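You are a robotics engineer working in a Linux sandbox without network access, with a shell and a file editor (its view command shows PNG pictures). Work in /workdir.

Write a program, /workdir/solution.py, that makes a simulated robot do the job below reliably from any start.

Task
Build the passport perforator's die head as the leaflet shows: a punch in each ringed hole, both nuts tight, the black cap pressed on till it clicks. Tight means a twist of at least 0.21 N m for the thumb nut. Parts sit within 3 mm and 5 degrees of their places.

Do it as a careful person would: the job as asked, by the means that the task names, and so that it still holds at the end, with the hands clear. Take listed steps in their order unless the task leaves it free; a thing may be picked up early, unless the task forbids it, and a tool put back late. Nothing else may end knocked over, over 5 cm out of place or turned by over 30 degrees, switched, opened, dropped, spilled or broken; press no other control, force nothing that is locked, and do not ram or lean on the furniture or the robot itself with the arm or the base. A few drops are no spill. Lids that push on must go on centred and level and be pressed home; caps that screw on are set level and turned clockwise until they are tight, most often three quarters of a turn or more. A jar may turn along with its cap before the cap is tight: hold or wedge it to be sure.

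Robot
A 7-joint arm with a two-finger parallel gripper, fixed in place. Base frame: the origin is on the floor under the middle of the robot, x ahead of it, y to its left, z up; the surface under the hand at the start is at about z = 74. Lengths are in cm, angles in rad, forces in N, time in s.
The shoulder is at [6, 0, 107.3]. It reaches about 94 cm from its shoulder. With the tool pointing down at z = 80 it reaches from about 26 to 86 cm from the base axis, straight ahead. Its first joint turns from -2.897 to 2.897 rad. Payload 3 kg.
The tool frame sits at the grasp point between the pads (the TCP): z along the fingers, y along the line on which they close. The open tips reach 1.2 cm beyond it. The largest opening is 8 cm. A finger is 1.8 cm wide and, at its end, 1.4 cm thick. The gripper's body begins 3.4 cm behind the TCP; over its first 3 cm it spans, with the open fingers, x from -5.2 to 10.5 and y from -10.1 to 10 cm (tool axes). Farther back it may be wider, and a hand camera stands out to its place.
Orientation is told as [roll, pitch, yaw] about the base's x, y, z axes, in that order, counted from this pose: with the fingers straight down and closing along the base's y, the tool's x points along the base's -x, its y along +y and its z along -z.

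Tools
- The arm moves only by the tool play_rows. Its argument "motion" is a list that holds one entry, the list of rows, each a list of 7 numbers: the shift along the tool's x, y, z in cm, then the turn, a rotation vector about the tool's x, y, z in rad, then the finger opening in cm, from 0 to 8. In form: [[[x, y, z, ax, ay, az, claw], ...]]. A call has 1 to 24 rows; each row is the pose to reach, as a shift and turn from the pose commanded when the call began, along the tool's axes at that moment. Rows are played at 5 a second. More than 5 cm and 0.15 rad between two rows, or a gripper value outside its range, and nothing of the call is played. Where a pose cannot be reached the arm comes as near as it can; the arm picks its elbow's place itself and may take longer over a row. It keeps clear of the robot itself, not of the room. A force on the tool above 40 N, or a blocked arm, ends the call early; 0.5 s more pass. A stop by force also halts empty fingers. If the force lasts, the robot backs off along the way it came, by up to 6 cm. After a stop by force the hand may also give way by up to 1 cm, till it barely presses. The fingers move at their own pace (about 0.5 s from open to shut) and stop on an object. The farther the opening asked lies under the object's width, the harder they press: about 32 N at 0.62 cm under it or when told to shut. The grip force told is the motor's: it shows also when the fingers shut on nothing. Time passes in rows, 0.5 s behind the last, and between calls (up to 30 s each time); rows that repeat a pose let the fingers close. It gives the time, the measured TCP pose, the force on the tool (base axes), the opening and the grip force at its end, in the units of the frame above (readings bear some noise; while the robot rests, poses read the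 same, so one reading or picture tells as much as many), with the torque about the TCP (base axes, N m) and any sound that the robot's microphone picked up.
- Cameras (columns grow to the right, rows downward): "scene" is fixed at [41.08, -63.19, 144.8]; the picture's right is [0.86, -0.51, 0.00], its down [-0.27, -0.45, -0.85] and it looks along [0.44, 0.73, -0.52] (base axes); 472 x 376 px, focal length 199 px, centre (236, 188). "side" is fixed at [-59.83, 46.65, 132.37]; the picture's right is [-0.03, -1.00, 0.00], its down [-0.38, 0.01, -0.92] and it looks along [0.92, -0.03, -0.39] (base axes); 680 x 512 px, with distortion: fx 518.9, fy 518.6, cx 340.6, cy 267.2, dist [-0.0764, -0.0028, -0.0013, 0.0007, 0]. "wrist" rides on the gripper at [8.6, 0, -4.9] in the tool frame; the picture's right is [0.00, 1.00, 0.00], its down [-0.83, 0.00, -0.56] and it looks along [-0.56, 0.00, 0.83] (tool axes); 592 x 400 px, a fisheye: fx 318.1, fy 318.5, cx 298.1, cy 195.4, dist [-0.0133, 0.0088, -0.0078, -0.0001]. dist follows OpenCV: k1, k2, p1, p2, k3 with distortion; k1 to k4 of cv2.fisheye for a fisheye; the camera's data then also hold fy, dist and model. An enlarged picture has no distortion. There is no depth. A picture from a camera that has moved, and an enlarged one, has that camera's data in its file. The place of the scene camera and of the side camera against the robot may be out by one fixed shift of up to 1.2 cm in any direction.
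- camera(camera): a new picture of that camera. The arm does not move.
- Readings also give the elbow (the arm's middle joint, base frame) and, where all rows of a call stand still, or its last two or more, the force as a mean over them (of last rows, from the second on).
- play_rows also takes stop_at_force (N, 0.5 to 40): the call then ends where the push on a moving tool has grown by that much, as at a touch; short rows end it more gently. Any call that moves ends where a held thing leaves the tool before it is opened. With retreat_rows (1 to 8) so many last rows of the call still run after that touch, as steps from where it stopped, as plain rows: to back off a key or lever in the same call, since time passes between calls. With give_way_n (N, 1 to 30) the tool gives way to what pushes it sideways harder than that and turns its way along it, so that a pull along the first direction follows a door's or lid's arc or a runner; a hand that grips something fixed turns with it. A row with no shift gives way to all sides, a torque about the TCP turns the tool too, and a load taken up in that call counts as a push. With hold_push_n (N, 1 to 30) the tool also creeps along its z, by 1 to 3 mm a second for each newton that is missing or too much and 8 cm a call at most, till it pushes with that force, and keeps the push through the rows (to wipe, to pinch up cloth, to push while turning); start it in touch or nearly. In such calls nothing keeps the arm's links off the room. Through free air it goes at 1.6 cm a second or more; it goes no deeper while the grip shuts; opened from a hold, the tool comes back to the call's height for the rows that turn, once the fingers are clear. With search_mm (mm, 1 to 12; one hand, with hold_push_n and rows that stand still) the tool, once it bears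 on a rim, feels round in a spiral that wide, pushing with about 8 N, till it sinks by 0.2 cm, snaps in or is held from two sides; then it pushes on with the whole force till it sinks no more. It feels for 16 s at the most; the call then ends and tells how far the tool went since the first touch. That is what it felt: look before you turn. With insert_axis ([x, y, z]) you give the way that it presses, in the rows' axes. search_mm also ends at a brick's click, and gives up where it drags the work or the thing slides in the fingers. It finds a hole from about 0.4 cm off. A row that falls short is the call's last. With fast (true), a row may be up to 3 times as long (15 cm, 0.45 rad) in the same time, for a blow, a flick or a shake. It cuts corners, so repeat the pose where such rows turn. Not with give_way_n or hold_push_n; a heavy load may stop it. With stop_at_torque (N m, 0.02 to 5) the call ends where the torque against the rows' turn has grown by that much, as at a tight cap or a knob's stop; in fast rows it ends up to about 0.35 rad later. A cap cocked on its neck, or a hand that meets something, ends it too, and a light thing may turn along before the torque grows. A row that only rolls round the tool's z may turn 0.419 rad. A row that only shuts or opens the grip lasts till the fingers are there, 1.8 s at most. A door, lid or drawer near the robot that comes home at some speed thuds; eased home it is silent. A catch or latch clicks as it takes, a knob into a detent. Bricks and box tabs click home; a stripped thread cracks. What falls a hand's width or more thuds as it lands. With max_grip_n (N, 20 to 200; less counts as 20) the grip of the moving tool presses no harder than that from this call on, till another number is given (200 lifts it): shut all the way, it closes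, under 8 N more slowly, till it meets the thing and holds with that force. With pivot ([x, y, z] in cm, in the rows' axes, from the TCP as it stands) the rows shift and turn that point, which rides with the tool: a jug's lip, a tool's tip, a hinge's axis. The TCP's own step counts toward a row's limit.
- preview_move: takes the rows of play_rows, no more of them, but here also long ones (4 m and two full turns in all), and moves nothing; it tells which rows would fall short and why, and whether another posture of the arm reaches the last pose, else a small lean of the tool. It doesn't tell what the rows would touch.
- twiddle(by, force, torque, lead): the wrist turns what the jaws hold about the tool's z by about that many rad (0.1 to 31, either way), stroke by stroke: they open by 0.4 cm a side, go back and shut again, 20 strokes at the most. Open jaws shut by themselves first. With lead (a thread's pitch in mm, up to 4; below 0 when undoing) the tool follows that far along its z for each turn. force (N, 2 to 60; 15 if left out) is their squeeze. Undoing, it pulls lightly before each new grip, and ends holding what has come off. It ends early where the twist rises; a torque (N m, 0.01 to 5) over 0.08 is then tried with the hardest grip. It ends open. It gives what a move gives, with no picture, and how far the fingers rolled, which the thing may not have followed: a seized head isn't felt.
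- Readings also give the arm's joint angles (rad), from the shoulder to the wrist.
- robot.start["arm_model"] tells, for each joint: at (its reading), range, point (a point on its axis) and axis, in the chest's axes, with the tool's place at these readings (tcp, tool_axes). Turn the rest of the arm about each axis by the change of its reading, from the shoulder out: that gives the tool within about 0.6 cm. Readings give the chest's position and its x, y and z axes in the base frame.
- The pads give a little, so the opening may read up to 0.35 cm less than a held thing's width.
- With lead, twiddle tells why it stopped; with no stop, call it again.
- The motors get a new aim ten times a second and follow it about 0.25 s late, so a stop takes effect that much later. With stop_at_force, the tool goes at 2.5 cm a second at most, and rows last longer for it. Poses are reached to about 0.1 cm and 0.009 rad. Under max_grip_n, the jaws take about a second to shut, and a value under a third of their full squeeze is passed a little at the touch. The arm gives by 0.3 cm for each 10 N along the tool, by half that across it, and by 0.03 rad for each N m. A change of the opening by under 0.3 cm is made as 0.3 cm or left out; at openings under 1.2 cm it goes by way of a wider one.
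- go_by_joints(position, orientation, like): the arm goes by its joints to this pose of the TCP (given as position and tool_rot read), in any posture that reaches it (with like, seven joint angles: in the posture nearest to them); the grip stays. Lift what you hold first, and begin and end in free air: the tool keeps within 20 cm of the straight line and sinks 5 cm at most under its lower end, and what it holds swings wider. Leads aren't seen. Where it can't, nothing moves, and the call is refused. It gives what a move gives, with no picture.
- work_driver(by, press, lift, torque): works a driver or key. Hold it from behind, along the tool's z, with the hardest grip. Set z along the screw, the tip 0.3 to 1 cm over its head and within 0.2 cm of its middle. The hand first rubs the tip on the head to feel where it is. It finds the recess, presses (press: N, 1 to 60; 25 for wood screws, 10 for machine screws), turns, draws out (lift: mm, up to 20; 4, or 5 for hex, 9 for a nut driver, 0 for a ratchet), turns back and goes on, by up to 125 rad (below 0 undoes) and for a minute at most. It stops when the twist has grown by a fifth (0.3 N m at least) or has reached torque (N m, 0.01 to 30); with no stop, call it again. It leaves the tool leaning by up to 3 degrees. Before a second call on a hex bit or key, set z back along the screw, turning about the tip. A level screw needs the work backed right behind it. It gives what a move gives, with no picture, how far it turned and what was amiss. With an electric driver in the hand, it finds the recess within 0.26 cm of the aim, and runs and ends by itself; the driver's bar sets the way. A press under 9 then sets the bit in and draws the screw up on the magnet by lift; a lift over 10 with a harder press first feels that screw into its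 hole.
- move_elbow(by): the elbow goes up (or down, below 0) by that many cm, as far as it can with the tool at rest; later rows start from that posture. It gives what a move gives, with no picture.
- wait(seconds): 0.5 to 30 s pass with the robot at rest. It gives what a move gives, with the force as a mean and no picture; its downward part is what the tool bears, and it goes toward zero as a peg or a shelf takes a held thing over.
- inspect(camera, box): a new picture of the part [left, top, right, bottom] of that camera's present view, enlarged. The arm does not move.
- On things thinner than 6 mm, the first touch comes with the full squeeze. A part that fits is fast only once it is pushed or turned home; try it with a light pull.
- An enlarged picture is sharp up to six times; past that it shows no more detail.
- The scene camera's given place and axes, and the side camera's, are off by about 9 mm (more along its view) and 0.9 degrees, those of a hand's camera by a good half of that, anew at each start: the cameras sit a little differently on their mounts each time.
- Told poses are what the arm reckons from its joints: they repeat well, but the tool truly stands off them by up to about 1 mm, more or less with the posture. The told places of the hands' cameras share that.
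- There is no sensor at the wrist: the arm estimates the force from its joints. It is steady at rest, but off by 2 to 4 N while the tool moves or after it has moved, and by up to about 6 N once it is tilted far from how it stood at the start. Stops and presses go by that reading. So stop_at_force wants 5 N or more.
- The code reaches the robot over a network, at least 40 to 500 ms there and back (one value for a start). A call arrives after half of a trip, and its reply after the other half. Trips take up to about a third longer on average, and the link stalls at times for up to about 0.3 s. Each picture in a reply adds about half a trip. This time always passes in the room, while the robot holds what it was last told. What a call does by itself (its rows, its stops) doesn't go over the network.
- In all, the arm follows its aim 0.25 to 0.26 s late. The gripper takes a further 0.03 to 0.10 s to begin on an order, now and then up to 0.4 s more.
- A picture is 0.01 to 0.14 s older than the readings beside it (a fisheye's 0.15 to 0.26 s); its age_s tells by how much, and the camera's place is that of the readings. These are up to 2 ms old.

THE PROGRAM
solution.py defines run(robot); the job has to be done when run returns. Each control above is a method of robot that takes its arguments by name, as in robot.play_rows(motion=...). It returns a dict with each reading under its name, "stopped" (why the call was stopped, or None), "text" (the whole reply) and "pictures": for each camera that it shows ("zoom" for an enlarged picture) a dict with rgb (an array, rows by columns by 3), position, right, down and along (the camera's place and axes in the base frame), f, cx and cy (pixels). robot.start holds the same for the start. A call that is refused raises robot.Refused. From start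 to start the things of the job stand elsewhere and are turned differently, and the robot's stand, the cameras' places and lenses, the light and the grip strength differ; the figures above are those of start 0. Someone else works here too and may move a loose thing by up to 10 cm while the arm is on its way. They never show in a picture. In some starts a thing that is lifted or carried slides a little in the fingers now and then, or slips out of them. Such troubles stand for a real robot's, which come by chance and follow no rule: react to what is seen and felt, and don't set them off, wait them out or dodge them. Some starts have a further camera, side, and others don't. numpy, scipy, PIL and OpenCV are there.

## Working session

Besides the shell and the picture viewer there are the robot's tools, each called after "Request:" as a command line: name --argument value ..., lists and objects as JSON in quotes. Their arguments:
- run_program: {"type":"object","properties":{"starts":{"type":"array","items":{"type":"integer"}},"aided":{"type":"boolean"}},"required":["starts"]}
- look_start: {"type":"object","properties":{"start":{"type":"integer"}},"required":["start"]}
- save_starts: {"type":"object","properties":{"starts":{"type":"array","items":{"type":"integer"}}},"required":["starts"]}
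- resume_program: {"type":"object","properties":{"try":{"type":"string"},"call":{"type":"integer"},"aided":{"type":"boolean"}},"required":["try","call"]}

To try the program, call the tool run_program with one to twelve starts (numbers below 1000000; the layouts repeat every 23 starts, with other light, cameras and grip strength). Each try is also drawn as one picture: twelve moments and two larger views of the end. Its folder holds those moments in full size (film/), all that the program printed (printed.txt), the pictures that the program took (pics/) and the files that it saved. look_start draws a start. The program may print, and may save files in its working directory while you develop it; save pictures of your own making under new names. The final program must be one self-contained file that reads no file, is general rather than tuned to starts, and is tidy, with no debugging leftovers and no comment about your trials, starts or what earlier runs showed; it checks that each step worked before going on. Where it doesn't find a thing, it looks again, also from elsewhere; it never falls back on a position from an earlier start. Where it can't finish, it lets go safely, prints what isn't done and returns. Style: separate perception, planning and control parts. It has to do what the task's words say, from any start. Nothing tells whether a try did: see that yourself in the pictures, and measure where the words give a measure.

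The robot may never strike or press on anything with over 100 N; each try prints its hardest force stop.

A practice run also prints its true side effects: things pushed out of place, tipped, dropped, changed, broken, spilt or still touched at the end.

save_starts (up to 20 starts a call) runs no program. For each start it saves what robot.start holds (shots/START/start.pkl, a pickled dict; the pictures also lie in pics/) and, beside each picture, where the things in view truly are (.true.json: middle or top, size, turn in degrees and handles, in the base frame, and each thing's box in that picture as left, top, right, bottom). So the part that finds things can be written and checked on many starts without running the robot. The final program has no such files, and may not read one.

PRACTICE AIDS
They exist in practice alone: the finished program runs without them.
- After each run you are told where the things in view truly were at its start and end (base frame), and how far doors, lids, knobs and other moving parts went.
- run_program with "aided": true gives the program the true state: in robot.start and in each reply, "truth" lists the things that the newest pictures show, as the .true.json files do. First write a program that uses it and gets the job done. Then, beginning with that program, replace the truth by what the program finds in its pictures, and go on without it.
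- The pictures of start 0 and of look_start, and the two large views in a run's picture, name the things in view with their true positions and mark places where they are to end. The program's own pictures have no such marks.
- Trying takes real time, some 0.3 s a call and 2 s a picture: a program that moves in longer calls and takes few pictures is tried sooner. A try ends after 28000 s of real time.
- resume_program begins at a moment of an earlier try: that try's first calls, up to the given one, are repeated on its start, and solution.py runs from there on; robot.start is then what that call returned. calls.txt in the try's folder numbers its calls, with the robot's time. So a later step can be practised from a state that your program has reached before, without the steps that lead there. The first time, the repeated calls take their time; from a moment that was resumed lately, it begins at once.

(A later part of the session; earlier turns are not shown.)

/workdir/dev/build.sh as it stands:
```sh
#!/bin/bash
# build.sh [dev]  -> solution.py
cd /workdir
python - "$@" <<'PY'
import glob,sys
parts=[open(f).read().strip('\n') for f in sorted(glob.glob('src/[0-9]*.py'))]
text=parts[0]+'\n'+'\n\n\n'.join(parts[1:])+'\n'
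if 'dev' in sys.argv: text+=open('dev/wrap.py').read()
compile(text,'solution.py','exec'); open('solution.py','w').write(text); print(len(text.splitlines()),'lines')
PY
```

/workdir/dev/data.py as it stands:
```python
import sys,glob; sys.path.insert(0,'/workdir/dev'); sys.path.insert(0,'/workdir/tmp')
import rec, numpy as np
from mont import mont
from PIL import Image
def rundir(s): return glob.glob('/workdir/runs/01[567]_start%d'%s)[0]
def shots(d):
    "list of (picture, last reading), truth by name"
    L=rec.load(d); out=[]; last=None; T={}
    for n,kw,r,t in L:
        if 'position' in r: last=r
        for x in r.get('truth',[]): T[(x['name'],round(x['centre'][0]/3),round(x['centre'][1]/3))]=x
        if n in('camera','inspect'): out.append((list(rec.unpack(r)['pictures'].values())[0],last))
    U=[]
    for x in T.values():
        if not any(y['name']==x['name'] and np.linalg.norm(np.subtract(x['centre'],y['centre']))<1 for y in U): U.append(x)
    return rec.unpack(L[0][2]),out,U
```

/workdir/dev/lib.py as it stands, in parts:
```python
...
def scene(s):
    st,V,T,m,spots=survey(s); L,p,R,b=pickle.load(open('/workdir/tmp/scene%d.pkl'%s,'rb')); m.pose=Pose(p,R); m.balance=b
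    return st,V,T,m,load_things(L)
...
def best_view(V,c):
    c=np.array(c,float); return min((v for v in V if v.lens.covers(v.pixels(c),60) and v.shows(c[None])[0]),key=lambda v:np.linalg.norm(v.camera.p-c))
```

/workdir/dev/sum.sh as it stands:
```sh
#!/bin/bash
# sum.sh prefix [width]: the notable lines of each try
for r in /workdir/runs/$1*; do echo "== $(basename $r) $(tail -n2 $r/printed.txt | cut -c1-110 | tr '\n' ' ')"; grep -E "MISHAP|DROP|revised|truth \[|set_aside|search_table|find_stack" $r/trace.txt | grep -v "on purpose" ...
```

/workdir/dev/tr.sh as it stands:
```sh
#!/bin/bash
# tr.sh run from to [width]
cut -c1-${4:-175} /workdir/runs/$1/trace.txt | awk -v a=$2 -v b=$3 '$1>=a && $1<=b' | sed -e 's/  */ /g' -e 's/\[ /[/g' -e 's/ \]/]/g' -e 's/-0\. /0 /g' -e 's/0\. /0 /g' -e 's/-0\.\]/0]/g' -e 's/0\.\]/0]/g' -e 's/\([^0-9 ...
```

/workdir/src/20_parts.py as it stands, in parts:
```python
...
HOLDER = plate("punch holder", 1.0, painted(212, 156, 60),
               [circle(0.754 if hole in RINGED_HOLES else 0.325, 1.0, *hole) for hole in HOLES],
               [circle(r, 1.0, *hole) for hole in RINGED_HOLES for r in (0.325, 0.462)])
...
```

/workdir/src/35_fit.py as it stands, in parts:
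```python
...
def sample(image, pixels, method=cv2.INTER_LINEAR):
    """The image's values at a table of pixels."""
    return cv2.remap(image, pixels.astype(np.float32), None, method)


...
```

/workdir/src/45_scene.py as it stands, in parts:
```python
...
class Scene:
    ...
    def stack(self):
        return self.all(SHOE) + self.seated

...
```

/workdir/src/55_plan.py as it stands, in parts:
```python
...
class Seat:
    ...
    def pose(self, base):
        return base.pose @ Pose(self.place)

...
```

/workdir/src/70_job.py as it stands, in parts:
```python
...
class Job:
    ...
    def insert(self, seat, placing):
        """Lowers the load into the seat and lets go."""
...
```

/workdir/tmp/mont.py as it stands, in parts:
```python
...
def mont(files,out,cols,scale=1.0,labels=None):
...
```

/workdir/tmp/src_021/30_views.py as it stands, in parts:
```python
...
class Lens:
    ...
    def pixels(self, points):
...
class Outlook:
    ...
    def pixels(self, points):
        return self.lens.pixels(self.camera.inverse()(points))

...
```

Request:
run_program --starts '[0,3]'

```text
start 0: the program ran to its end; ended at 886 s after 407 calls; force stops 0; side effects: none; picture: runs/022_start0/film.png
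truly, at the start (base frame, cm): die shoe middle [41.6, 42.2, 78.5], turned 136.0 degrees; die plate middle [33.6, 30.8, 74.3], turned -66.0 degrees; punch holder middle [18.3, 58.4, 75.5], turned 86.0 degrees; backing plate middle [25.2, 81.6, 75.9], turned -8.0 degrees; die punch middle [65.2, 18.5, 75.9], turned 161.0 degrees; die punch middle [49.4, 53.2, 75.9], turned -46.0 degrees; die punch middle [58.1, 48.2, 75.9], turned 131.0 degrees; die punch middle [69.1, 17.6, 75.9], turned 11.0 degrees; die punch middle [49.4, 25.3, 75.9], turned 96.0 degrees; die punch middle [46.3, 18.9, 75.9], turned 146.0 degrees; die punch middle [82.4, 34.1, 75.9], turned 5.0 degrees; die punch middle [57.0, 42.2, 75.9], turned -122.0 degrees; urethane spring middle [28.5, 50.4, 75.2], turned -178.0 degrees; urethane spring middle [53.9, 36.6, 75.2], turned 28.0 degrees; thumb nut middle [80.7, 28.9, 74.7], turned -3.0 degrees; thumb nut middle [59.2, 23.8, 74.7], turned 130.0 degrees
truly, at the end (base frame, cm): die shoe middle [41.5, 42.2, 78.5], turned 136.0 degrees; die plate middle [41.5, 42.2, 76.1], turned -44.0 degrees; punch holder middle [41.5, 42.2, 79.4], turned -44.0 degrees; backing plate middle [41.5, 42.2, 81.7], turned -44.0 degrees; die punch middle [43.0, 40.8, 79.0], turned 147.0 degrees; die punch middle [40.0, 43.7, 79.0], turned -33.0 degrees; die punch middle [39.7, 46.4, 79.0], turned -15.0 degrees; die punch middle [42.8, 43.5, 79.0], turned -88.0 degrees; die punch middle [43.3, 38.0, 79.0], turned 135.0 degrees; die punch middle [45.8, 40.6, 79.0], turned -35.0 degrees; die punch middle [37.3, 43.8, 79.0], turned 121.0 degrees; die punch middle [40.2, 40.9, 79.0], turned 151.0 degrees; urethane spring middle [36.4, 47.1, 77.6], turned 168.0 degrees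; urethane spring middle [46.6, 37.3, 77.6], turned 40.0 degrees; thumb nut middle [46.5, 37.4, 82.2], turned -116.0 degrees; thumb nut middle [36.4, 47.1, 82.2], turned -121.0 degrees
The die head is built.

start 3: the program ran to its end; ended at 795 s after 401 calls; force stops 0; side effects: none; picture: runs/022_start3/film.png
truly, at the start (base frame, cm): die shoe middle [39.7, 35.7, 78.5], turned -116.0 degrees; die plate middle [20.0, 58.4, 75.6], turned -32.0 degrees; punch holder middle [34.4, 48.5, 74.5], turned 56.0 degrees; backing plate middle [27.4, 77.7, 76.2], turned -10.0 degrees; die punch middle [59.4, 45.1, 75.9], turned -123.0 degrees; die punch middle [73.0, 21.9, 75.9], turned 26.0 degrees; die punch middle [80.8, 40.7, 75.9], turned -146.0 degrees; die punch middle [68.8, 18.0, 75.9], turned -40.0 degrees; die punch middle [51.3, 32.6, 75.9], turned -120.0 degrees; die punch middle [67.8, 39.9, 75.9], turned -148.0 degrees; die punch middle [58.1, 21.6, 75.9], turned -96.0 degrees; die punch middle [49.9, 28.0, 75.9], turned -129.0 degrees; urethane spring middle [44.5, 56.9, 75.2], turned -161.0 degrees; urethane spring middle [60.7, 13.2, 75.2], turned 138.0 degrees; thumb nut middle [50.4, 22.1, 74.7], turned 147.0 degrees; thumb nut middle [54.6, 43.8, 74.7], turned -95.0 degrees
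truly, at the end (base frame, cm): die shoe middle [39.6, 35.7, 78.5], turned -115.0 degrees; die plate middle [39.6, 35.7, 76.1], turned 65.0 degrees; punch holder middle [39.6, 35.7, 79.4], turned 65.0 degrees; backing plate middle [39.7, 35.7, 81.7], turned -115.0 degrees; urethane spring middle [36.6, 29.4, 77.6], turned 169.0 degrees; urethane spring middle [42.6, 42.1, 77.6], turned 177.0 degrees; thumb nut middle [42.6, 42.0, 82.3], turned -147.0 degrees; thumb nut middle [36.6, 29.4, 82.2], turned -149.0 degrees; strike cap middle [39.7, 35.7, 82.4], turned -50.0 degrees; punch block middle [67.2, 31.8, 75.2], turned -45.0 degrees; leaflet middle [63.5, 63.8, 87.3], turned -45.0 degrees; die plate rest middle [25.2, 70.2, 74.7], turned -37.0 degrees
The die head is built.
```

```bash
cd /workdir; cp solution.py tmp/solution_022.py; ls runs/022_start0 runs/022_start0/film | head -30; cat dev/cfg.json
```

```text
runs/022_start0:
calls.txt
film
film.png
pics
printed.txt
solution.py

runs/022_start0/film:
00_0s.png
01_23s.png
02_94s.png
03_124s.png
04_157s.png
05_218s.png
06_276s.png
07_383s.png
08_478s.png
09_589s.png
10_831s.png
11_886s.png
{}
```

View /workdir/runs/022_start0/film.png

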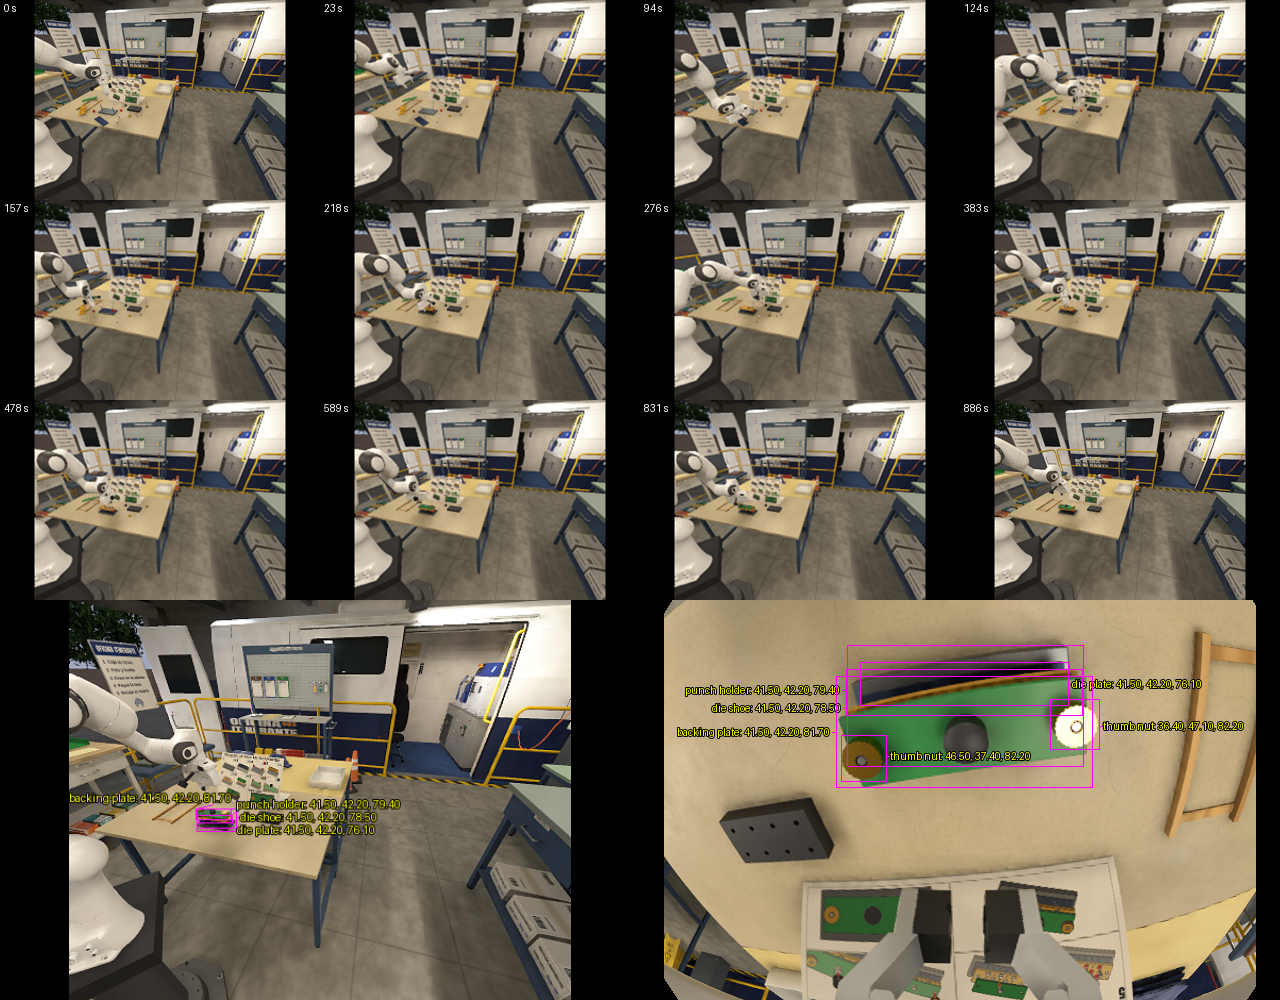

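```bash
cd /workdir; export OMP_NUM_THREADS=1 OPENBLAS_NUM_THREADS=1; cat > tmp/t12.py <<'E'
import sys; sys.path.insert(0,'/workdir/dev')
from lib import *
ims=[]
for s in range(23):
    st,V,T,m,K=scene(s); h=next(t for t in K if t.shape is HOLDER); v=best_view(V[:24],h.middle)
    g=np.stack(np.meshgrid(np.arange(-8.5,8.5,.07),np.arange(-3,3,.07)),-1); P=h.pose(np.dstack([g,np.ones(g.shape[:2])]))
    ims.append(Image.fromarray(sample(v.rgb,v.pixels(P),cv2.INTER_CUBIC)))
mont(ims,'tmp/a.png',5,1,[str(s) for s in range(23)])
E
python tmp/t12.py; echo '{"drop":{"punch":0.5,"spring":0.5,"thumb nut":0.0,"cap":0,"die plate":0.15,"punch holder":0.15,"backing plate":0.3},"stop":14}' > dev/cfg.json; dev/build.sh dev
```

```text
2057 lines
```

View /workdir/tmp/a.png

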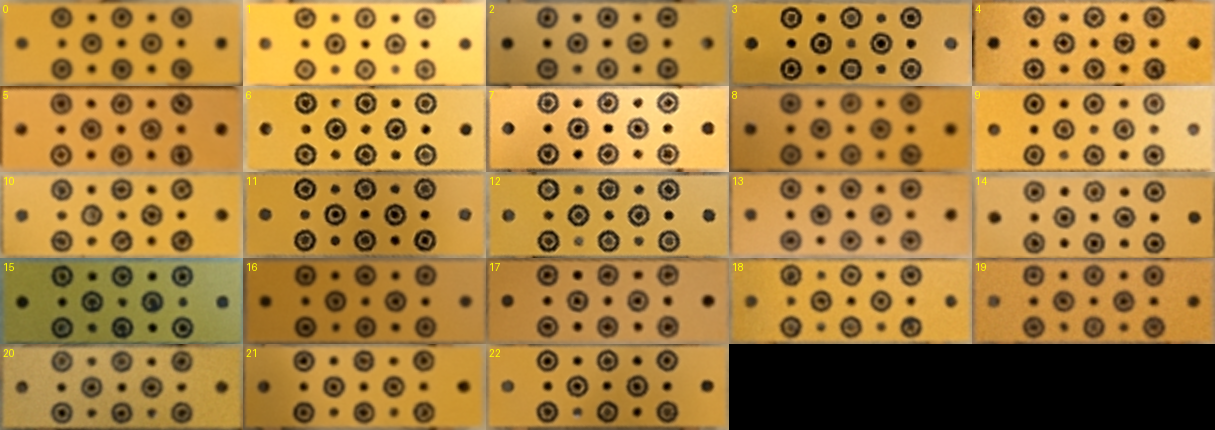

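Request:
run_program --starts '[1,6,7,8,9,11,12,14,21,22]' --aided true

```text
start 1: the program ran to its end; ended at 301 s after 100 calls; force stops 0; side effects: none; picture: runs/023_start1/film.png
truly, at the start (base frame, cm): die shoe middle [24.6, 44.4, 78.5], turned -178.0 degrees; die plate middle [7.5, 53.9, 75.1], turned 43.0 degrees; punch holder middle [12.6, 71.2, 75.9], turned -45.0 degrees; backing plate middle [3.2, 70.7, 76.2], turned 136.0 degrees; die punch middle [64.2, 34.8, 75.9], turned -35.0 degrees; die punch middle [60.1, 31.1, 75.9], turned -77.0 degrees; die punch middle [70.5, 42.0, 75.9], turned 98.0 degrees; die punch middle [74.3, 50.4, 75.9], turned -2.0 degrees; die punch middle [33.7, 24.0, 75.9], turned 152.0 degrees; die punch middle [41.2, 36.5, 75.9], turned 130.0 degrees; die punch middle [46.5, 36.1, 75.9], turned -36.0 degrees; die punch middle [33.4, 64.6, 75.9], turned -78.0 degrees; urethane spring middle [42.5, 14.6, 75.2], turned 150.0 degrees; urethane spring middle [34.6, 56.4, 75.2], turned 178.0 degrees; thumb nut middle [48.1, 26.1, 74.7], turned 154.0 degrees; thumb nut middle [62.5, 24.0, 74.7], turned 9.0 degrees
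truly, at the end (base frame, cm): die shoe middle [24.6, 44.4, 78.5], turned -178.0 degrees; die plate middle [7.5, 53.9, 75.1], turned 43.0 degrees; punch holder middle [12.6, 71.2, 75.9], turned -45.0 degrees; backing plate middle [3.2, 70.7, 76.2], turned 136.0 degrees; die punch middle [64.2, 34.8, 75.9], turned -35.0 degrees; die punch middle [60.1, 31.1, 75.9], turned -77.0 degrees; die punch middle [70.5, 42.0, 75.9], turned 98.0 degrees; die punch middle [74.3, 50.4, 75.9], turned -2.0 degrees; die punch middle [33.7, 24.0, 75.9], turned 152.0 degrees; die punch middle [41.2, 36.5, 75.9], turned 130.0 degrees; die punch middle [46.5, 36.1, 75.9], turned -36.0 degrees; die punch middle [33.4, 64.6, 75.9], turned -78.0 degrees; urethane spring middle [42.5, 14.6, 75.2], turned 150.0 degrees; urethane spring middle [34.6, 56.4, 75.2], turned 178.0 degrees; thumb nut middle [48.1, 26.1, 74.7], turned 154.0 degrees; thumb nut middle [62.5, 24.0, 74.7], turned 9.0 degrees
Stopped, as the die plate can't be grasped. Not done: seat a die plate, seat a spring, seat a spring, seat a punch holder, seat a punch, seat a punch, seat a punch, seat a punch, seat a punch, seat a punch, seat a punch, seat a punch, seat a backing plate, seat a thumb nut, seat a thumb nut, run down thumb nut 1, run down thumb nut 2, tighten thumb nut 1, tighten thumb nut 2, seat a cap, press the cap home.
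calls 100 sim 301 real 661 cpu 168 drops 0 MB 202

start 6: the program ran to its end; ended at 1137 s after 472 calls; force stops 0; side effects: none; picture: runs/023_start6/film.png
truly, at the start (base frame, cm): die shoe middle [38.9, 50.0, 78.5], turned 94.0 degrees; die plate middle [10.7, 62.9, 75.0], turned 101.0 degrees; punch holder middle [21.7, 69.8, 75.9], turned -42.0 degrees; backing plate middle [35.8, 79.5, 75.6], turned 57.0 degrees; die punch middle [59.2, 45.9, 75.9], turned -76.0 degrees; die punch middle [58.4, 7.0, 75.9], turned 160.0 degrees; die punch middle [47.2, 35.6, 75.9], turned -51.0 degrees; die punch middle [54.8, 15.3, 75.9], turned 32.0 degrees; die punch middle [71.5, 16.1, 75.9], turned 135.0 degrees; die punch middle [55.1, 27.3, 75.9], turned -71.0 degrees; die punch middle [55.9, 43.8, 75.9], turned -135.0 degrees; die punch middle [55.1, 51.8, 75.9], turned 25.0 degrees; urethane spring middle [38.1, 33.3, 75.2], turned 175.0 degrees; urethane spring middle [78.7, 40.6, 75.2], turned -172.0 degrees; thumb nut middle [61.0, 24.6, 74.7], turned 30.0 degrees; thumb nut middle [62.4, 14.3, 74.7], turned 48.0 degrees
truly, at the end (base frame, cm): die shoe middle [38.9, 50.0, 78.5], turned 94.0 degrees; die plate middle [38.9, 49.9, 76.1], turned -86.0 degrees; punch holder middle [38.9, 50.0, 79.4], turned 94.0 degrees; backing plate middle [35.8, 79.4, 75.6], turned 57.0 degrees; die punch middle [36.7, 54.0, 79.0], turned -96.0 degrees; die punch middle [37.1, 49.9, 79.0], turned 175.0 degrees; die punch middle [38.7, 52.1, 79.0], turned -169.0 degrees; die punch middle [40.7, 50.1, 79.0], turned 32.0 degrees; die punch middle [71.5, 24.1, 74.5], turned 146.0 degrees; die punch middle [45.7, 41.4, 74.5], turned -162.0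 degrees; die punch middle [40.4, 54.3, 79.0], turned 171.0 degrees; die punch middle [57.7, 52.7, 74.5], turned 68.0 degrees; urethane spring middle [38.4, 57.0, 77.6], turned 158.0 degrees; urethane spring middle [39.3, 43.0, 77.6], turned -159.0 degrees; thumb nut middle [61.0, 24.6, 74.7], turned 30.0 degrees; thumb nut middle [62.4, 14.3, 74.7], turned 48.0 degrees
Stopped, as things have moved round the punch. Not done: seat a punch, seat a punch, seat a punch, seat a backing plate, seat a thumb nut, seat a thumb nut, run down thumb nut 1, run down thumb nut 2, tighten thumb nut 1, tighten thumb nut 2, seat a cap, press the cap home.
calls 472 sim 1137 real 1444 cpu 348 drops 7 MB 217

start 7: the program ran to its end; ended at 546 s after 239 calls; force stops 0; side effects: none; picture: runs/023_start7/film.png
truly, at the start (base frame, cm): die shoe middle [47.9, 28.8, 78.5], turned 65.0 degrees; die plate middle [24.4, 46.7, 75.6], turned 107.0 degrees; punch holder middle [31.8, 56.8, 75.9], turned -72.0 degrees; backing plate middle [40.5, 54.5, 76.2], turned -72.0 degrees; die punch middle [81.8, 16.0, 75.9], turned 100.0 degrees; die punch middle [53.0, 46.5, 75.9], turned 36.0 degrees; die punch middle [75.6, -2.0, 75.9], turned 98.0 degrees; die punch middle [57.8, 51.0, 75.9], turned -77.0 degrees; die punch middle [50.4, 18.0, 75.9], turned 77.0 degrees; die punch middle [60.2, 34.4, 75.9], turned 153.0 degrees; die punch middle [90.9, 18.7, 75.9], turned 136.0 degrees; die punch middle [64.4, 35.3, 75.9], turned 177.0 degrees; urethane spring middle [64.0, 3.8, 75.2], turned -155.0 degrees; urethane spring middle [57.4, 21.2, 75.2], turned -114.0 degrees; thumb nut middle [56.8, 10.7, 74.7], turned 12.0 degrees; thumb nut middle [83.0, 0.8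, 74.7], turned 100.0 degrees
truly, at the end (base frame, cm): die shoe middle [47.9, 28.8, 78.5], turned 65.0 degrees; die plate middle [47.9, 28.9, 76.1], turned 65.0 degrees; punch holder middle [31.8, 56.8, 75.9], turned -72.0 degrees; backing plate middle [40.5, 54.5, 76.2], turned -72.0 degrees; die punch middle [81.8, 16.0, 75.9], turned 100.0 degrees; die punch middle [53.0, 46.5, 75.9], turned 36.0 degrees; die punch middle [75.6, -2.0, 75.9], turned 98.0 degrees; die punch middle [57.8, 51.0, 75.9], turned -77.0 degrees; die punch middle [50.4, 18.0, 75.9], turned 77.0 degrees; die punch middle [90.9, 18.7, 75.9], turned 136.0 degrees; die punch middle [64.4, 35.3, 75.9], turned 177.0 degrees; urethane spring middle [45.0, 22.5, 77.6], turned -90.0 degrees; urethane spring middle [36.3, 29.0, 75.2], turned -110.0 degrees; thumb nut middle [56.8, 10.7, 74.7], turned 12.0 degrees; thumb nut middle [83.0, 0.8, 74.7], turned 100.0 degrees; strike cap middle [62.0, 14.1, 74.9], turned -113.0 degrees
Stopped, as the spring doesn't go home. Not done: seat a spring, seat a spring, seat a punch holder, seat a punch, seat a punch, seat a punch, seat a punch, seat a punch, seat a punch, seat a punch, seat a punch, seat a backing plate, seat a thumb nut, seat a thumb nut, run down thumb nut 1, run down thumb nut 2, tighten thumb nut 1, tighten thumb nut 2, seat a cap, press the cap home.
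calls 239 sim 546 real 977 cpu 84 drops 1 MB 204

start 8: the program ran to its end; ended at 281 s after 104 calls; force stops 0; side effects: none; picture: runs/023_start8/film.png
truly, at the start (base frame, cm): die shoe middle [43.3, 38.9, 78.5], turned 132.0 degrees; die plate middle [19.6, 45.2, 75.2], turned 87.0 degrees; punch holder middle [28.6, 59.3, 75.9], turned -56.0 degrees; backing plate middle [31.6, 71.3, 76.1], turned -42.0 degrees; die punch middle [88.8, 26.2, 75.9], turned 168.0 degrees; die punch middle [57.4, 36.2, 75.9], turned -27.0 degrees; die punch middle [58.8, 26.2, 75.9], turned 43.0 degrees; die punch middle [57.0, 41.2, 75.9], turned 91.0 degrees; die punch middle [68.8, 3.5, 75.9], turned 148.0 degrees; die punch middle [45.9, 26.1, 75.9], turned 159.0 degrees; die punch middle [45.1, 16.9, 75.9], turned 86.0 degrees; die punch middle [59.8, 29.7, 75.9], turned -52.0 degrees; urethane spring middle [50.7, 49.6, 75.2], turned 43.0 degrees; urethane spring middle [55.6, 8.9, 75.2], turned -158.0 degrees; thumb nut middle [33.6, 33.7, 74.7], turned -38.0 degrees; thumb nut middle [51.6, 25.6, 74.7], turned -173.0 degrees
truly, at the end (base frame, cm): die shoe middle [43.3, 38.9, 78.5], turned 132.0 degrees; die plate middle [19.6, 45.2, 75.2], turned 87.0 degrees; punch holder middle [28.6, 59.3, 75.9], turned -56.0 degrees; backing plate middle [31.6, 71.3, 76.1], turned -42.0 degrees; die punch middle [88.8, 26.2, 75.9], turned 168.0 degrees; die punch middle [57.4, 36.2, 75.9], turned -27.0 degrees; die punch middle [58.8, 26.2, 75.9], turned 43.0 degrees; die punch middle [57.0, 41.2, 75.9], turned 91.0 degrees; die punch middle [68.8, 3.5, 75.9], turned 148.0 degrees; die punch middle [45.9, 26.1, 75.9], turned 159.0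 degrees; die punch middle [45.1, 16.9, 75.9], turned 86.0 degrees; die punch middle [59.8, 29.7, 75.9], turned -52.0 degrees; urethane spring middle [50.7, 49.6, 75.2], turned 43.0 degrees; urethane spring middle [55.6, 8.9, 75.2], turned -158.0 degrees; thumb nut middle [33.6, 33.7, 74.7], turned -38.0 degrees; thumb nut middle [51.6, 25.6, 74.7], turned -173.0 degrees
Stopped, as the die plate can't be grasped. Not done: seat a die plate, seat a spring, seat a spring, seat a punch holder, seat a punch, seat a punch, seat a punch, seat a punch, seat a punch, seat a punch, seat a punch, seat a punch, seat a backing plate, seat a thumb nut, seat a thumb nut, run down thumb nut 1, run down thumb nut 2, tighten thumb nut 1, tighten thumb nut 2, seat a cap, press the cap home.
calls 104 sim 281 real 616 cpu 140 drops 0 MB 218

start 9: the program ran to its end; ended at 797 s after 371 calls; force stops 1, the hardest at 40 N; side effects: none; picture: runs/023_start9/film.png
truly, at the start (base frame, cm): die shoe middle [52.6, 59.0, 78.5], turned -45.0 degrees; die plate middle [29.7, 81.7, 75.3], turned 126.0 degrees; punch holder middle [41.4, 54.1, 74.5], turned 129.0 degrees; backing plate middle [19.9, 63.3, 74.8], turned 135.0 degrees; die punch middle [34.4, 45.3, 75.9], turned 167.0 degrees; die punch middle [44.9, 33.4, 75.9], turned -180.0 degrees; die punch middle [62.9, 49.8, 75.9], turned -179.0 degrees; die punch middle [48.1, 35.5, 75.9], turned -176.0 degrees; die punch middle [60.0, 18.7, 75.9], turned -117.0 degrees; die punch middle [77.7, 24.8, 75.9], turned 121.0 degrees; die punch middle [56.2, 24.8, 75.9], turned 125.0 degrees; die punch middle [52.7, 31.6, 75.9], turned 38.0 degrees; urethane spring middle [73.8, 49.0, 75.2], turned -163.0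 degrees; urethane spring middle [56.6, 35.7, 75.2], turned 6.0 degrees; thumb nut middle [60.8, 42.6, 74.7], turned -155.0 degrees; thumb nut middle [82.5, 26.0, 74.7], turned 153.0 degrees
truly, at the end (base frame, cm): die shoe middle [52.7, 59.0, 78.5], turned -45.0 degrees; die plate middle [52.7, 59.0, 76.1], turned 135.0 degrees; punch holder middle [52.6, 59.0, 79.4], turned 135.0 degrees; backing plate middle [52.6, 59.0, 81.7], turned 134.0 degrees; die punch middle [50.9, 63.2, 79.0], turned -137.0 degrees; die punch middle [48.5, 60.8, 79.0], turned -164.0 degrees; die punch middle [51.3, 57.8, 79.0], turned -19.0 degrees; die punch middle [51.1, 60.5, 79.0], turned 5.0 degrees; die punch middle [54.3, 54.7, 79.0], turned 116.0 degrees; die punch middle [56.9, 57.3, 79.0], turned 108.0 degrees; die punch middle [53.9, 60.3, 79.0], turned -169.0 degrees; die punch middle [54.1, 57.5, 79.0], turned -120.0 degrees; urethane spring middle [57.6, 54.0, 77.6], turned -156.0 degrees; urethane spring middle [47.7, 64.0, 77.6], turned 50.0 degrees; thumb nut middle [60.7, 42.6, 74.7], turned -155.0 degrees; thumb nut middle [82.5, 26.0, 74.7], turned 153.0 degrees
Stopped, as dev stop. Not done: seat a thumb nut, seat a thumb nut, run down thumb nut 1, run down thumb nut 2, tighten thumb nut 1, tighten thumb nut 2, seat a cap, press the cap home.
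calls 371 sim 797 real 1130 cpu 153 drops 3 MB 214

start 11: the program ran to its end; ended at 455 s after 215 calls; force stops 0; side effects: none; picture: runs/023_start11/film.png
truly, at the start (base frame, cm): die shoe middle [41.9, 54.9, 78.5], turned -29.0 degrees; die plate middle [20.2, 66.2, 75.7], turned -52.0 degrees; punch holder middle [32.7, 47.2, 74.5], turned 131.0 degrees; backing plate middle [32.0, 72.3, 75.9], turned -104.0 degrees; die punch middle [58.7, 59.5, 75.9], turned 70.0 degrees; die punch middle [49.6, 64.6, 75.9], turned 108.0 degrees; die punch middle [57.6, 39.1, 75.9], turned -14.0 degrees; die punch middle [68.1, 16.5, 75.9], turned 16.0 degrees; die punch middle [54.9, 50.4, 75.9], turned 137.0 degrees; die punch middle [49.2, 35.4, 75.9], turned -141.0 degrees; die punch middle [52.6, 24.7, 75.9], turned -44.0 degrees; die punch middle [55.0, 33.2, 75.9], turned 116.0 degrees; urethane spring middle [71.6, 23.9, 75.2], turned -14.0 degrees; urethane spring middle [77.8, 21.8, 75.2], turned -137.0 degrees; thumb nut middle [53.8, 44.9, 74.7], turned -174.0 degrees; thumb nut middle [46.9, 28.4, 74.7], turned -122.0 degrees
truly, at the end (base frame, cm): die shoe middle [41.9, 54.9, 78.5], turned -29.0 degrees; die plate middle [41.9, 54.9, 76.1], turned -29.0 degrees; punch holder middle [32.7, 47.2, 74.5], turned 131.0 degrees; backing plate middle [32.0, 72.3, 75.9], turned -104.0 degrees; die punch middle [58.7, 59.5, 75.9], turned 70.0 degrees; die punch middle [49.6, 64.6, 75.9], turned 108.0 degrees; die punch middle [57.6, 39.1, 75.9], turned -14.0 degrees; die punch middle [68.1, 16.5, 75.9], turned 16.0 degrees; die punch middle [49.2, 35.4, 75.9], turned -141.0 degrees; die punch middle [52.6, 24.7, 75.9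], turned -44.0 degrees; die punch middle [55.0, 33.2, 75.9], turned 116.0 degrees; urethane spring middle [15.0, 57.4, 75.2], turned -106.0 degrees; urethane spring middle [47.9, 51.4, 77.6], turned -109.0 degrees; thumb nut middle [53.8, 44.9, 74.7], turned -174.0 degrees; thumb nut middle [46.9, 28.4, 74.7], turned -122.0 degrees; strike cap middle [77.7, 48.9, 74.9], turned 113.0 degrees
Stopped, as the spring doesn't go home. Not done: seat a spring, seat a punch holder, seat a punch, seat a punch, seat a punch, seat a punch, seat a punch, seat a punch, seat a punch, seat a punch, seat a backing plate, seat a thumb nut, seat a thumb nut, run down thumb nut 1, run down thumb nut 2, tighten thumb nut 1, tighten thumb nut 2, seat a cap, press the cap home.
calls 215 sim 455 real 838 cpu 82 drops 1 MB 218

start 12: the program ran to its end; ended at 552 s after 231 calls; force stops 0; side effects: none; picture: runs/023_start12/film.png
truly, at the start (base frame, cm): die shoe middle [39.7, 45.7, 78.5], turned -61.0 degrees; die plate middle [1.6, 59.6, 75.3], turned -177.0 degrees; punch holder middle [10.1, 69.4, 75.9], turned -55.0 degrees; backing plate middle [15.3, 84.2, 75.6], turned -156.0 degrees; die punch middle [25.7, 26.5, 75.9], turned -68.0 degrees; die punch middle [70.4, 37.0, 75.9], turned 76.0 degrees; die punch middle [74.4, 29.5, 75.9], turned 140.0 degrees; die punch middle [18.3, 34.9, 75.9], turned 84.0 degrees; die punch middle [30.0, 37.7, 75.9], turned 152.0 degrees; die punch middle [37.2, 31.1, 75.9], turned -73.0 degrees; die punch middle [22.3, 24.9, 75.9], turned 144.0 degrees; die punch middle [29.4, 28.3, 75.9], turned 106.0 degrees; urethane spring middle [31.9, 22.7, 75.2], turned 9.0 degrees; urethane spring middle [42.8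, 30.6, 75.2], turned 161.0 degrees; thumb nut middle [62.1, 33.8, 74.7], turned -60.0 degrees; thumb nut middle [47.0, 14.7, 74.7], turned 75.0 degrees
truly, at the end (base frame, cm): die shoe middle [39.7, 45.7, 78.5], turned -61.0 degrees; die plate middle [39.7, 45.7, 76.1], turned 119.0 degrees; punch holder middle [10.1, 69.4, 75.9], turned -55.0 degrees; backing plate middle [15.3, 84.2, 75.6], turned -156.0 degrees; die punch middle [25.7, 26.5, 75.9], turned -68.0 degrees; die punch middle [70.4, 37.0, 75.9], turned 76.0 degrees; die punch middle [74.4, 29.5, 75.9], turned 140.0 degrees; die punch middle [18.3, 34.9, 75.9], turned 84.0 degrees; die punch middle [30.0, 37.7, 75.9], turned 152.0 degrees; die punch middle [37.2, 31.1, 75.9], turned -73.0 degrees; die punch middle [22.3, 24.9, 75.9], turned 144.0 degrees; die punch middle [29.4, 28.3, 75.9], turned 106.0 degrees; urethane spring middle [43.0, 27.3, 75.2], turned 0.0 degrees; urethane spring middle [43.1, 39.5, 77.6], turned 170.0 degrees; thumb nut middle [62.1, 33.8, 74.7], turned -60.0 degrees; thumb nut middle [47.0, 14.7, 74.7], turned 75.0 degrees
Stopped, as the spring doesn't go home. Not done: seat a spring, seat a spring, seat a punch holder, seat a punch, seat a punch, seat a punch, seat a punch, seat a punch, seat a punch, seat a punch, seat a punch, seat a backing plate, seat a thumb nut, seat a thumb nut, run down thumb nut 1, run down thumb nut 2, tighten thumb nut 1, tighten thumb nut 2, seat a cap, press the cap home.
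calls 231 sim 552 real 1030 cpu 86 drops 1 MB 203

start 14: the program ran to its end; ended at 675 s after 334 calls; force stops 0; side effects: dh punch2 is still touched; picture: runs/023_start14/film.png
truly, at the start (base frame, cm): die shoe middle [66.0, 9.8, 78.5], turned -88.0 degrees; die plate middle [59.8, 30.8, 75.4], turned -123.0 degrees; punch holder middle [51.4, 7.2, 74.5], turned -5.0 degrees; backing plate middle [84.0, 37.4, 75.1], turned 30.0 degrees; die punch middle [79.4, -22.8, 75.9], turned -28.0 degrees; die punch middle [85.6, -20.3, 75.9], turned -108.0 degrees; die punch middle [60.6, -45.7, 75.9], turned 32.0 degrees; die punch middle [50.7, -23.3, 75.9], turned 137.0 degrees; die punch middle [77.9, -42.8, 75.9], turned -68.0 degrees; die punch middle [54.8, -13.1, 75.9], turned 106.0 degrees; die punch middle [58.6, -13.4, 75.9], turned -101.0 degrees; die punch middle [72.8, -39.2, 75.9], turned 79.0 degrees; urethane spring middle [58.2, -8.0, 75.2], turned -74.0 degrees; urethane spring middle [49.6, -0.4, 75.2], turned -52.0 degrees; thumb nut middle [50.3, -9.9, 74.7], turned -70.0 degrees; thumb nut middle [76.0, 1.2, 74.7], turned 152.0 degrees
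truly, at the end (base frame, cm): die shoe middle [66.0, 9.8, 78.5], turned -88.0 degrees; die plate middle [66.0, 9.8, 76.1], turned 92.0 degrees; punch holder middle [66.1, 9.7, 79.4], turned 92.0 degrees; backing plate middle [84.0, 37.4, 75.1], turned 30.0 degrees; die punch middle [66.1, 11.7, 79.0], turned 88.0 degrees; die punch middle [64.2, 13.8, 79.0], turned -126.0 degrees; die punch middle [66.0, 11.9, 86.3], turned 65.0 degrees; die punch middle [50.7, -23.3, 75.9], turned 137.0 degrees; die punch middle [70.2, 18.2, 74.5], turned 34.0 degrees; die punch middle [54.8, -13.1, 75.9], turned 106.0 degrees; die punch middle [58.6, -13.4, 75.9], turned -101.0 degrees; die punch middle [67.7, 14.0, 79.0], turned 92.0 degrees; urethane spring middle [66.3, 2.8, 77.6], turned -58.0 degrees; urethane spring middle [65.8, 16.8, 77.6], turned -30.0 degrees; thumb nut middle [50.3, -9.9, 74.7], turned -70.0 degrees; thumb nut middle [76.0, 1.2, 74.7], turned 152.0 degrees
Stopped, as the punch doesn't go home. Not done: seat a punch, seat a punch, seat a punch, seat a punch, seat a punch, seat a punch, seat a backing plate, seat a thumb nut, seat a thumb nut, run down thumb nut 1, run down thumb nut 2, tighten thumb nut 1, tighten thumb nut 2, seat a cap, press the cap home.
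The hand isn't clear, as there is no free spot for the punch.
calls 334 sim 674 real 1228 cpu 135 drops 4 MB 199

start 21: the program ran to its end; ended at 413 s after 184 calls; force stops 0; side effects: none; picture: runs/023_start21/film.png
truly, at the start (base frame, cm): die shoe middle [41.7, 43.7, 78.5], turned 141.0 degrees; die plate middle [14.5, 43.7, 75.1], turned 143.0 degrees; punch holder middle [24.1, 55.1, 75.9], turned -37.0 degrees; backing plate middle [29.7, 71.5, 74.8], turned -14.0 degrees; die punch middle [39.6, 25.7, 75.9], turned 165.0 degrees; die punch middle [79.3, 24.0, 75.9], turned -100.0 degrees; die punch middle [46.1, 23.4, 75.9], turned 121.0 degrees; die punch middle [59.1, 36.6, 75.9], turned 119.0 degrees; die punch middle [51.3, 13.2, 75.9], turned -81.0 degrees; die punch middle [59.7, 15.6, 75.9], turned -32.0 degrees; die punch middle [83.2, 14.1, 75.9], turned 37.0 degrees; die punch middle [51.1, 28.4, 75.9], turned 3.0 degrees; urethane spring middle [30.6, 26.7, 75.2], turned 121.0 degrees; urethane spring middle [36.8, 19.2, 75.2], turned 153.0 degrees; thumb nut middle [72.1, 30.6, 74.7], turned -20.0 degrees; thumb nut middle [84.7, 21.5, 74.7], turned 129.0 degrees
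truly, at the end (base frame, cm): die shoe middle [41.7, 43.7, 78.5], turned 141.0 degrees; die plate middle [36.6, 48.8, 78.6], turned -38.0 degrees; punch holder middle [31.6, 58.9, 75.9], turned -50.0 degrees; backing plate middle [30.8, 74.4, 74.8], turned -12.0 degrees; die punch middle [39.6, 25.7, 75.9], turned 165.0 degrees; die punch middle [79.3, 24.0, 75.9], turned -100.0 degrees; die punch middle [46.1, 23.4, 75.9], turned 121.0 degrees; die punch middle [59.1, 36.6, 75.9], turned 119.0 degrees; die punch middle [51.3, 13.2, 75.9], turned -81.0 degrees; die punch middle [59.7, 15.6, 75.9], turned -32.0 degrees; die punch middle [83.2, 14.1, 75.9], turned 37.0 degrees; die punch middle [51.1, 28.4, 75.9], turned 3.0 degrees; urethane spring middle [30.6, 26.7, 75.2], turned 121.0 degrees; urethane spring middle [36.8, 19.2, 75.2], turned 153.0 degrees; thumb nut middle [72.1, 30.6, 74.7], turned -20.0 degrees; thumb nut middle [84.7, 21.5, 74.7], turned 129.0 degrees
Stopped, as the die plate can't be grasped. Not done: seat a die plate, seat a spring, seat a spring, seat a punch holder, seat a punch, seat a punch, seat a punch, seat a punch, seat a punch, seat a punch, seat a punch, seat a punch, seat a backing plate, seat a thumb nut, seat a thumb nut, run down thumb nut 1, run down thumb nut 2, tighten thumb nut 1, tighten thumb nut 2, seat a cap, press the cap home.
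calls 184 sim 413 real 735 cpu 167 drops 1 MB 211

start 22: the program ran to its end; ended at 925 s after 462 calls; force stops 0; side effects: none; picture: runs/023_start22/film.png
truly, at the start (base frame, cm): die shoe middle [56.9, 36.0, 78.5], turned -46.0 degrees; die plate middle [39.5, 28.9, 75.0], turned -113.0 degrees; punch holder middle [32.9, 52.5, 75.9], turned -62.0 degrees; backing plate middle [43.5, 62.2, 75.8], turned -155.0 degrees; die punch middle [83.7, 24.8, 75.9], turned -149.0 degrees; die punch middle [46.9, 48.7, 75.9], turned -58.0 degrees; die punch middle [74.7, 3.2, 75.9], turned -104.0 degrees; die punch middle [43.0, 19.9, 75.9], turned -14.0 degrees; die punch middle [51.7, 12.9, 75.9], turned -178.0 degrees; die punch middle [62.6, 40.7, 75.9], turned 122.0 degrees; die punch middle [69.2, 4.1, 75.9], turned -29.0 degrees; urethane spring middle [49.8, 17.0, 75.2], turned 115.0 degrees; urethane spring middle [70.0, 30.8, 75.2], turned -39.0 degrees; thumb nut middle [45.6, 34.4, 75.0], turned -96.0 degrees; thumb nut middle [60.4, 10.6, 74.7], turned 16.0 degrees; strike cap middle [70.7, -1.3, 74.9], turned 82.0 degrees
truly, at the end (base frame, cm): die shoe middle [56.9, 36.0, 78.5], turned -46.0 degrees; die plate middle [56.8, 36.0, 76.1], turned -46.0 degrees; punch holder middle [32.9, 52.5, 75.9], turned -62.0 degrees; backing plate middle [43.5, 62.2, 75.8], turned -155.0 degrees; die punch middle [83.7, 24.8, 75.9], turned -149.0 degrees; die punch middle [46.9, 48.7, 75.9], turned -58.0 degrees; die punch middle [62.6, 40.7, 75.9], turned 122.0 degrees; urethane spring middle [57.1, 36.9, 77.6], turned -28.0 degrees; urethane spring middle [61.7, 31.0, 77.6], turned -34.0 degrees; thumb nut middle [45.9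, 34.2, 74.7], turned -95.0 degrees; thumb nut middle [60.4, 10.6, 74.7], turned 16.0 degrees; strike cap middle [70.7, -1.3, 74.9], turned 82.0 degrees
Stopped, as no loose spring is in sight. Not done: seat a spring, seat a punch holder, seat a punch, seat a punch, seat a punch, seat a punch, seat a punch, seat a punch, seat a punch, seat a punch, seat a backing plate, seat a thumb nut, seat a thumb nut, run down thumb nut 1, run down thumb nut 2, tighten thumb nut 1, tighten thumb nut 2, seat a cap, press the cap home.
calls 462 sim 925 real 1174 cpu 230 drops 2 MB 211
```

```bash
cd /workdir; for s in 7 11 12 14; do dev/sum.sh 023_start$s 150 | head -16; done; dev/tr.sh 023_start7 70 125 170 | grep -v "chk\|stack die" | tail -42
```

```text
== 023_start7 Stopped, as the spring doesn't go home. Not done: seat a spring, seat a spring, seat a punch holder, seat a pu calls 239 sim 546 real 977 cpu 84 drops 1 MB 204 
65 DROP spring u 1.17 [44.89 22.46 86.84]/[0.96 -0. 0.]
76 new | missing ['spring']
76 truth [([44.9, 22.5, 77.6], 0)]
86 new | missing ['spring']
86 truth [([44.9, 22.5, 77.6], 0)]
86 > search_table
124 new | missing ['spring']
124 truth [([44.9, 22.5, 77.6], 0)]
147 MISHAP the spring doesn't go home
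163 MISHAP the spring doesn't go home
176 MISHAP the spring doesn't go home
190 MISHAP the spring doesn't go home
203 MISHAP the spring doesn't go home
218 MISHAP the spring doesn't go home
231 MISHAP the spring doesn't go home
== 023_start11 Stopped, as the spring doesn't go home. Not done: seat a spring, seat a punch holder, seat a punch, seat a pun calls 215 sim 455 real 838 cpu 82 drops 1 MB 218 
82 DROP spring u 1.08 [35.83 58.37 86.91]/[2.55 -0. -0.01]
94 new spring@[42.82 70.9 75.]T1.57 err [-0.01 0.08 0.1]
100 > set_aside .
128 MISHAP the spring doesn't go home
141 MISHAP the spring doesn't go home
154 MISHAP the spring doesn't go home
167 MISHAP the spring doesn't go home
181 MISHAP the spring doesn't go home
195 MISHAP the spring doesn't go home
208 MISHAP the spring doesn't go home
209 > set_aside
== 023_start12 Stopped, as the spring doesn't go home. Not done: seat a spring, seat a spring, seat a punch holder, seat a pu calls 231 sim 552 real 1030 cpu 86 drops 1 MB 203 
63 DROP spring u 0.90 [43.04 39.7 86.93]/[2.25 0. -0.]
75 new | missing ['spring']
75 truth [([43.1, 39.5, 77.6], 0)]
84 new | missing ['spring']
84 truth [([43.1, 39.5, 77.6], 0)]
84 > search_table
121 new | missing ['spring']
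121 truth [([43.1, 39.5, 77.6], 0)]
141 MISHAP the spring doesn't go home
154 MISHAP the spring doesn't go home
169 MISHAP the spring doesn't go home
182 MISHAP the spring doesn't go home
195 MISHAP the spring doesn't go home
208 MISHAP the spring doesn't go home
224 MISHAP the spring doesn't go home
== 023_start14 The hand isn't clear, as there is no free spot for the punch. calls 334 sim 674 real 1228 cpu 135 drops 4 MB 199 
63 DROP spring u 0.32 [58.27 -7.92 86.88]/[1.31 0. 0.]
74 new spring@[58.19 -7.96 74.] err [0.09 0.04 0.05]
99 DROP spring u 0.75 [63.75 13.87 86.85]/[-1.12 -0. 0.]
110 new spring@[52.09 16.94 75.]T1.57 err [0.04 0.15 0.1]
158 DROP punch u 0.59 [72.36 1.34 87.28]/[-3.14 0.26 -0.]
169 new punch@[86.69 27.87 74.78]T1.47 err [14.85 8.72 0.48]
210 DROP punch u 0.85 [65.94 11.94 85.18]/[1.61 -0. -0.]
223 new punch@[76.25 33.96 74.81]T1.45 err [6.87 14.06 0.53]
244 MISHAP the punch doesn't go home
259 MISHAP the punch doesn't go home
274 MISHAP the punch doesn't go home
287 MISHAP the punch doesn't go home
302 MISHAP the punch doesn't go home
317 MISHAP the punch doesn't go home
332 MISHAP the punch doesn't go home
 86 198.1 truth [([44.9, 22.5, 77.6], 0)]
 86 198.1 > search_table
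 88 210.1 went [47.2 28.29 104.45]/[1.6 .3 0] e [-.04 -.01 -.05] q [-.01 2.13 -.25 -.81]
 89 212.3 swung
 91 214.5 swung
 93 216.8 swung
 95 219.2 swung
 97 221.5 swung
 99 223.8 swung
 101 227.1 swung
 103 229.2 swung
 105 231.4 swung
 107 234.4 swung
 109 236.7 swung
 111 238.8 swung
 113 243.4 swung
 115 246.4 swung
 117 249.2 swung
 119 252.2 swung
 121 254.4 swung
 123 256.6 swung
 124 256.6 fit stack .59 d [-.02 .01 -.01] [0 0 0] err [-.04 .06 -.01]
 124 256.6 fit spring .84 d [-.01 .01 0] [0 0 0] err [-.07 -.01 .05]
 124 256.6 fit cap .83 d [-.02 -.03 0] [0 0 0] err [-.03 .03 .05]
 124 256.6 fit punch block .85 d [.01 -.02 0] [0 0 0] err 
 124 256.6 fit punch holder .61 d [0 -.03 .01] [0 0 0] err [-.09 -.01 -.01]
 124 256.6 fit backing plate .75 d [.01 -.02 -.02] [0 -.01 0] err [-.04 -.06 -.15]
 124 256.6 fit plate rest .64 d [-.02 -.02 0] [0 0 0] err 
 124 256.6 fit thumb nut .69 d [.02 -.01 0] [0 0 0] err [-.05 .04 .05]
 124 256.6 fit thumb nut .76 d [.05 0 0] [0 0 0] err [-.08 .04 .05]
 124 256.6 fit punch .60 d [-.01 -.02 0] [0 0 0] err [-.06 -.02 0]
 124 256.6 fit punch .61 d [.01 -.04 0] [0 0 0] err [-.09 .02 0]
 124 256.6 fit punch .58 d [-.02 .01 0] [0 0 0] err [-.04 -.04 0]
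 124 256.6 fit punch .59 d [.05 -.04 0] [0 0 0] err [-.01 0 0]
 124 256.6 fit punch .52 d [-.02 -.03 0] [0 0 0] err [-.07 .01 0]
 124 256.6 fit punch .55 d [-.03 -.04 0] [0 0 0] err [-.05 .05 0]
 124 256.6 fit punch .53 d [.01 .02 0] [0 0 0] err [-4.26 -.89 0]
 124 256.6 fit punch .51 d [-.01 0 0] [0 0 0] err [0 -.01 0]
 124 256.6 revised: gone | new | missing ['spring']
 124 256.6 truth [([44.9, 22.5, 77.6], 0)]
 124 256.6 > fill spring[-7. 0 2.4] 
 124 256.6 > pick spring@[57.33 21.19 74.] .
```

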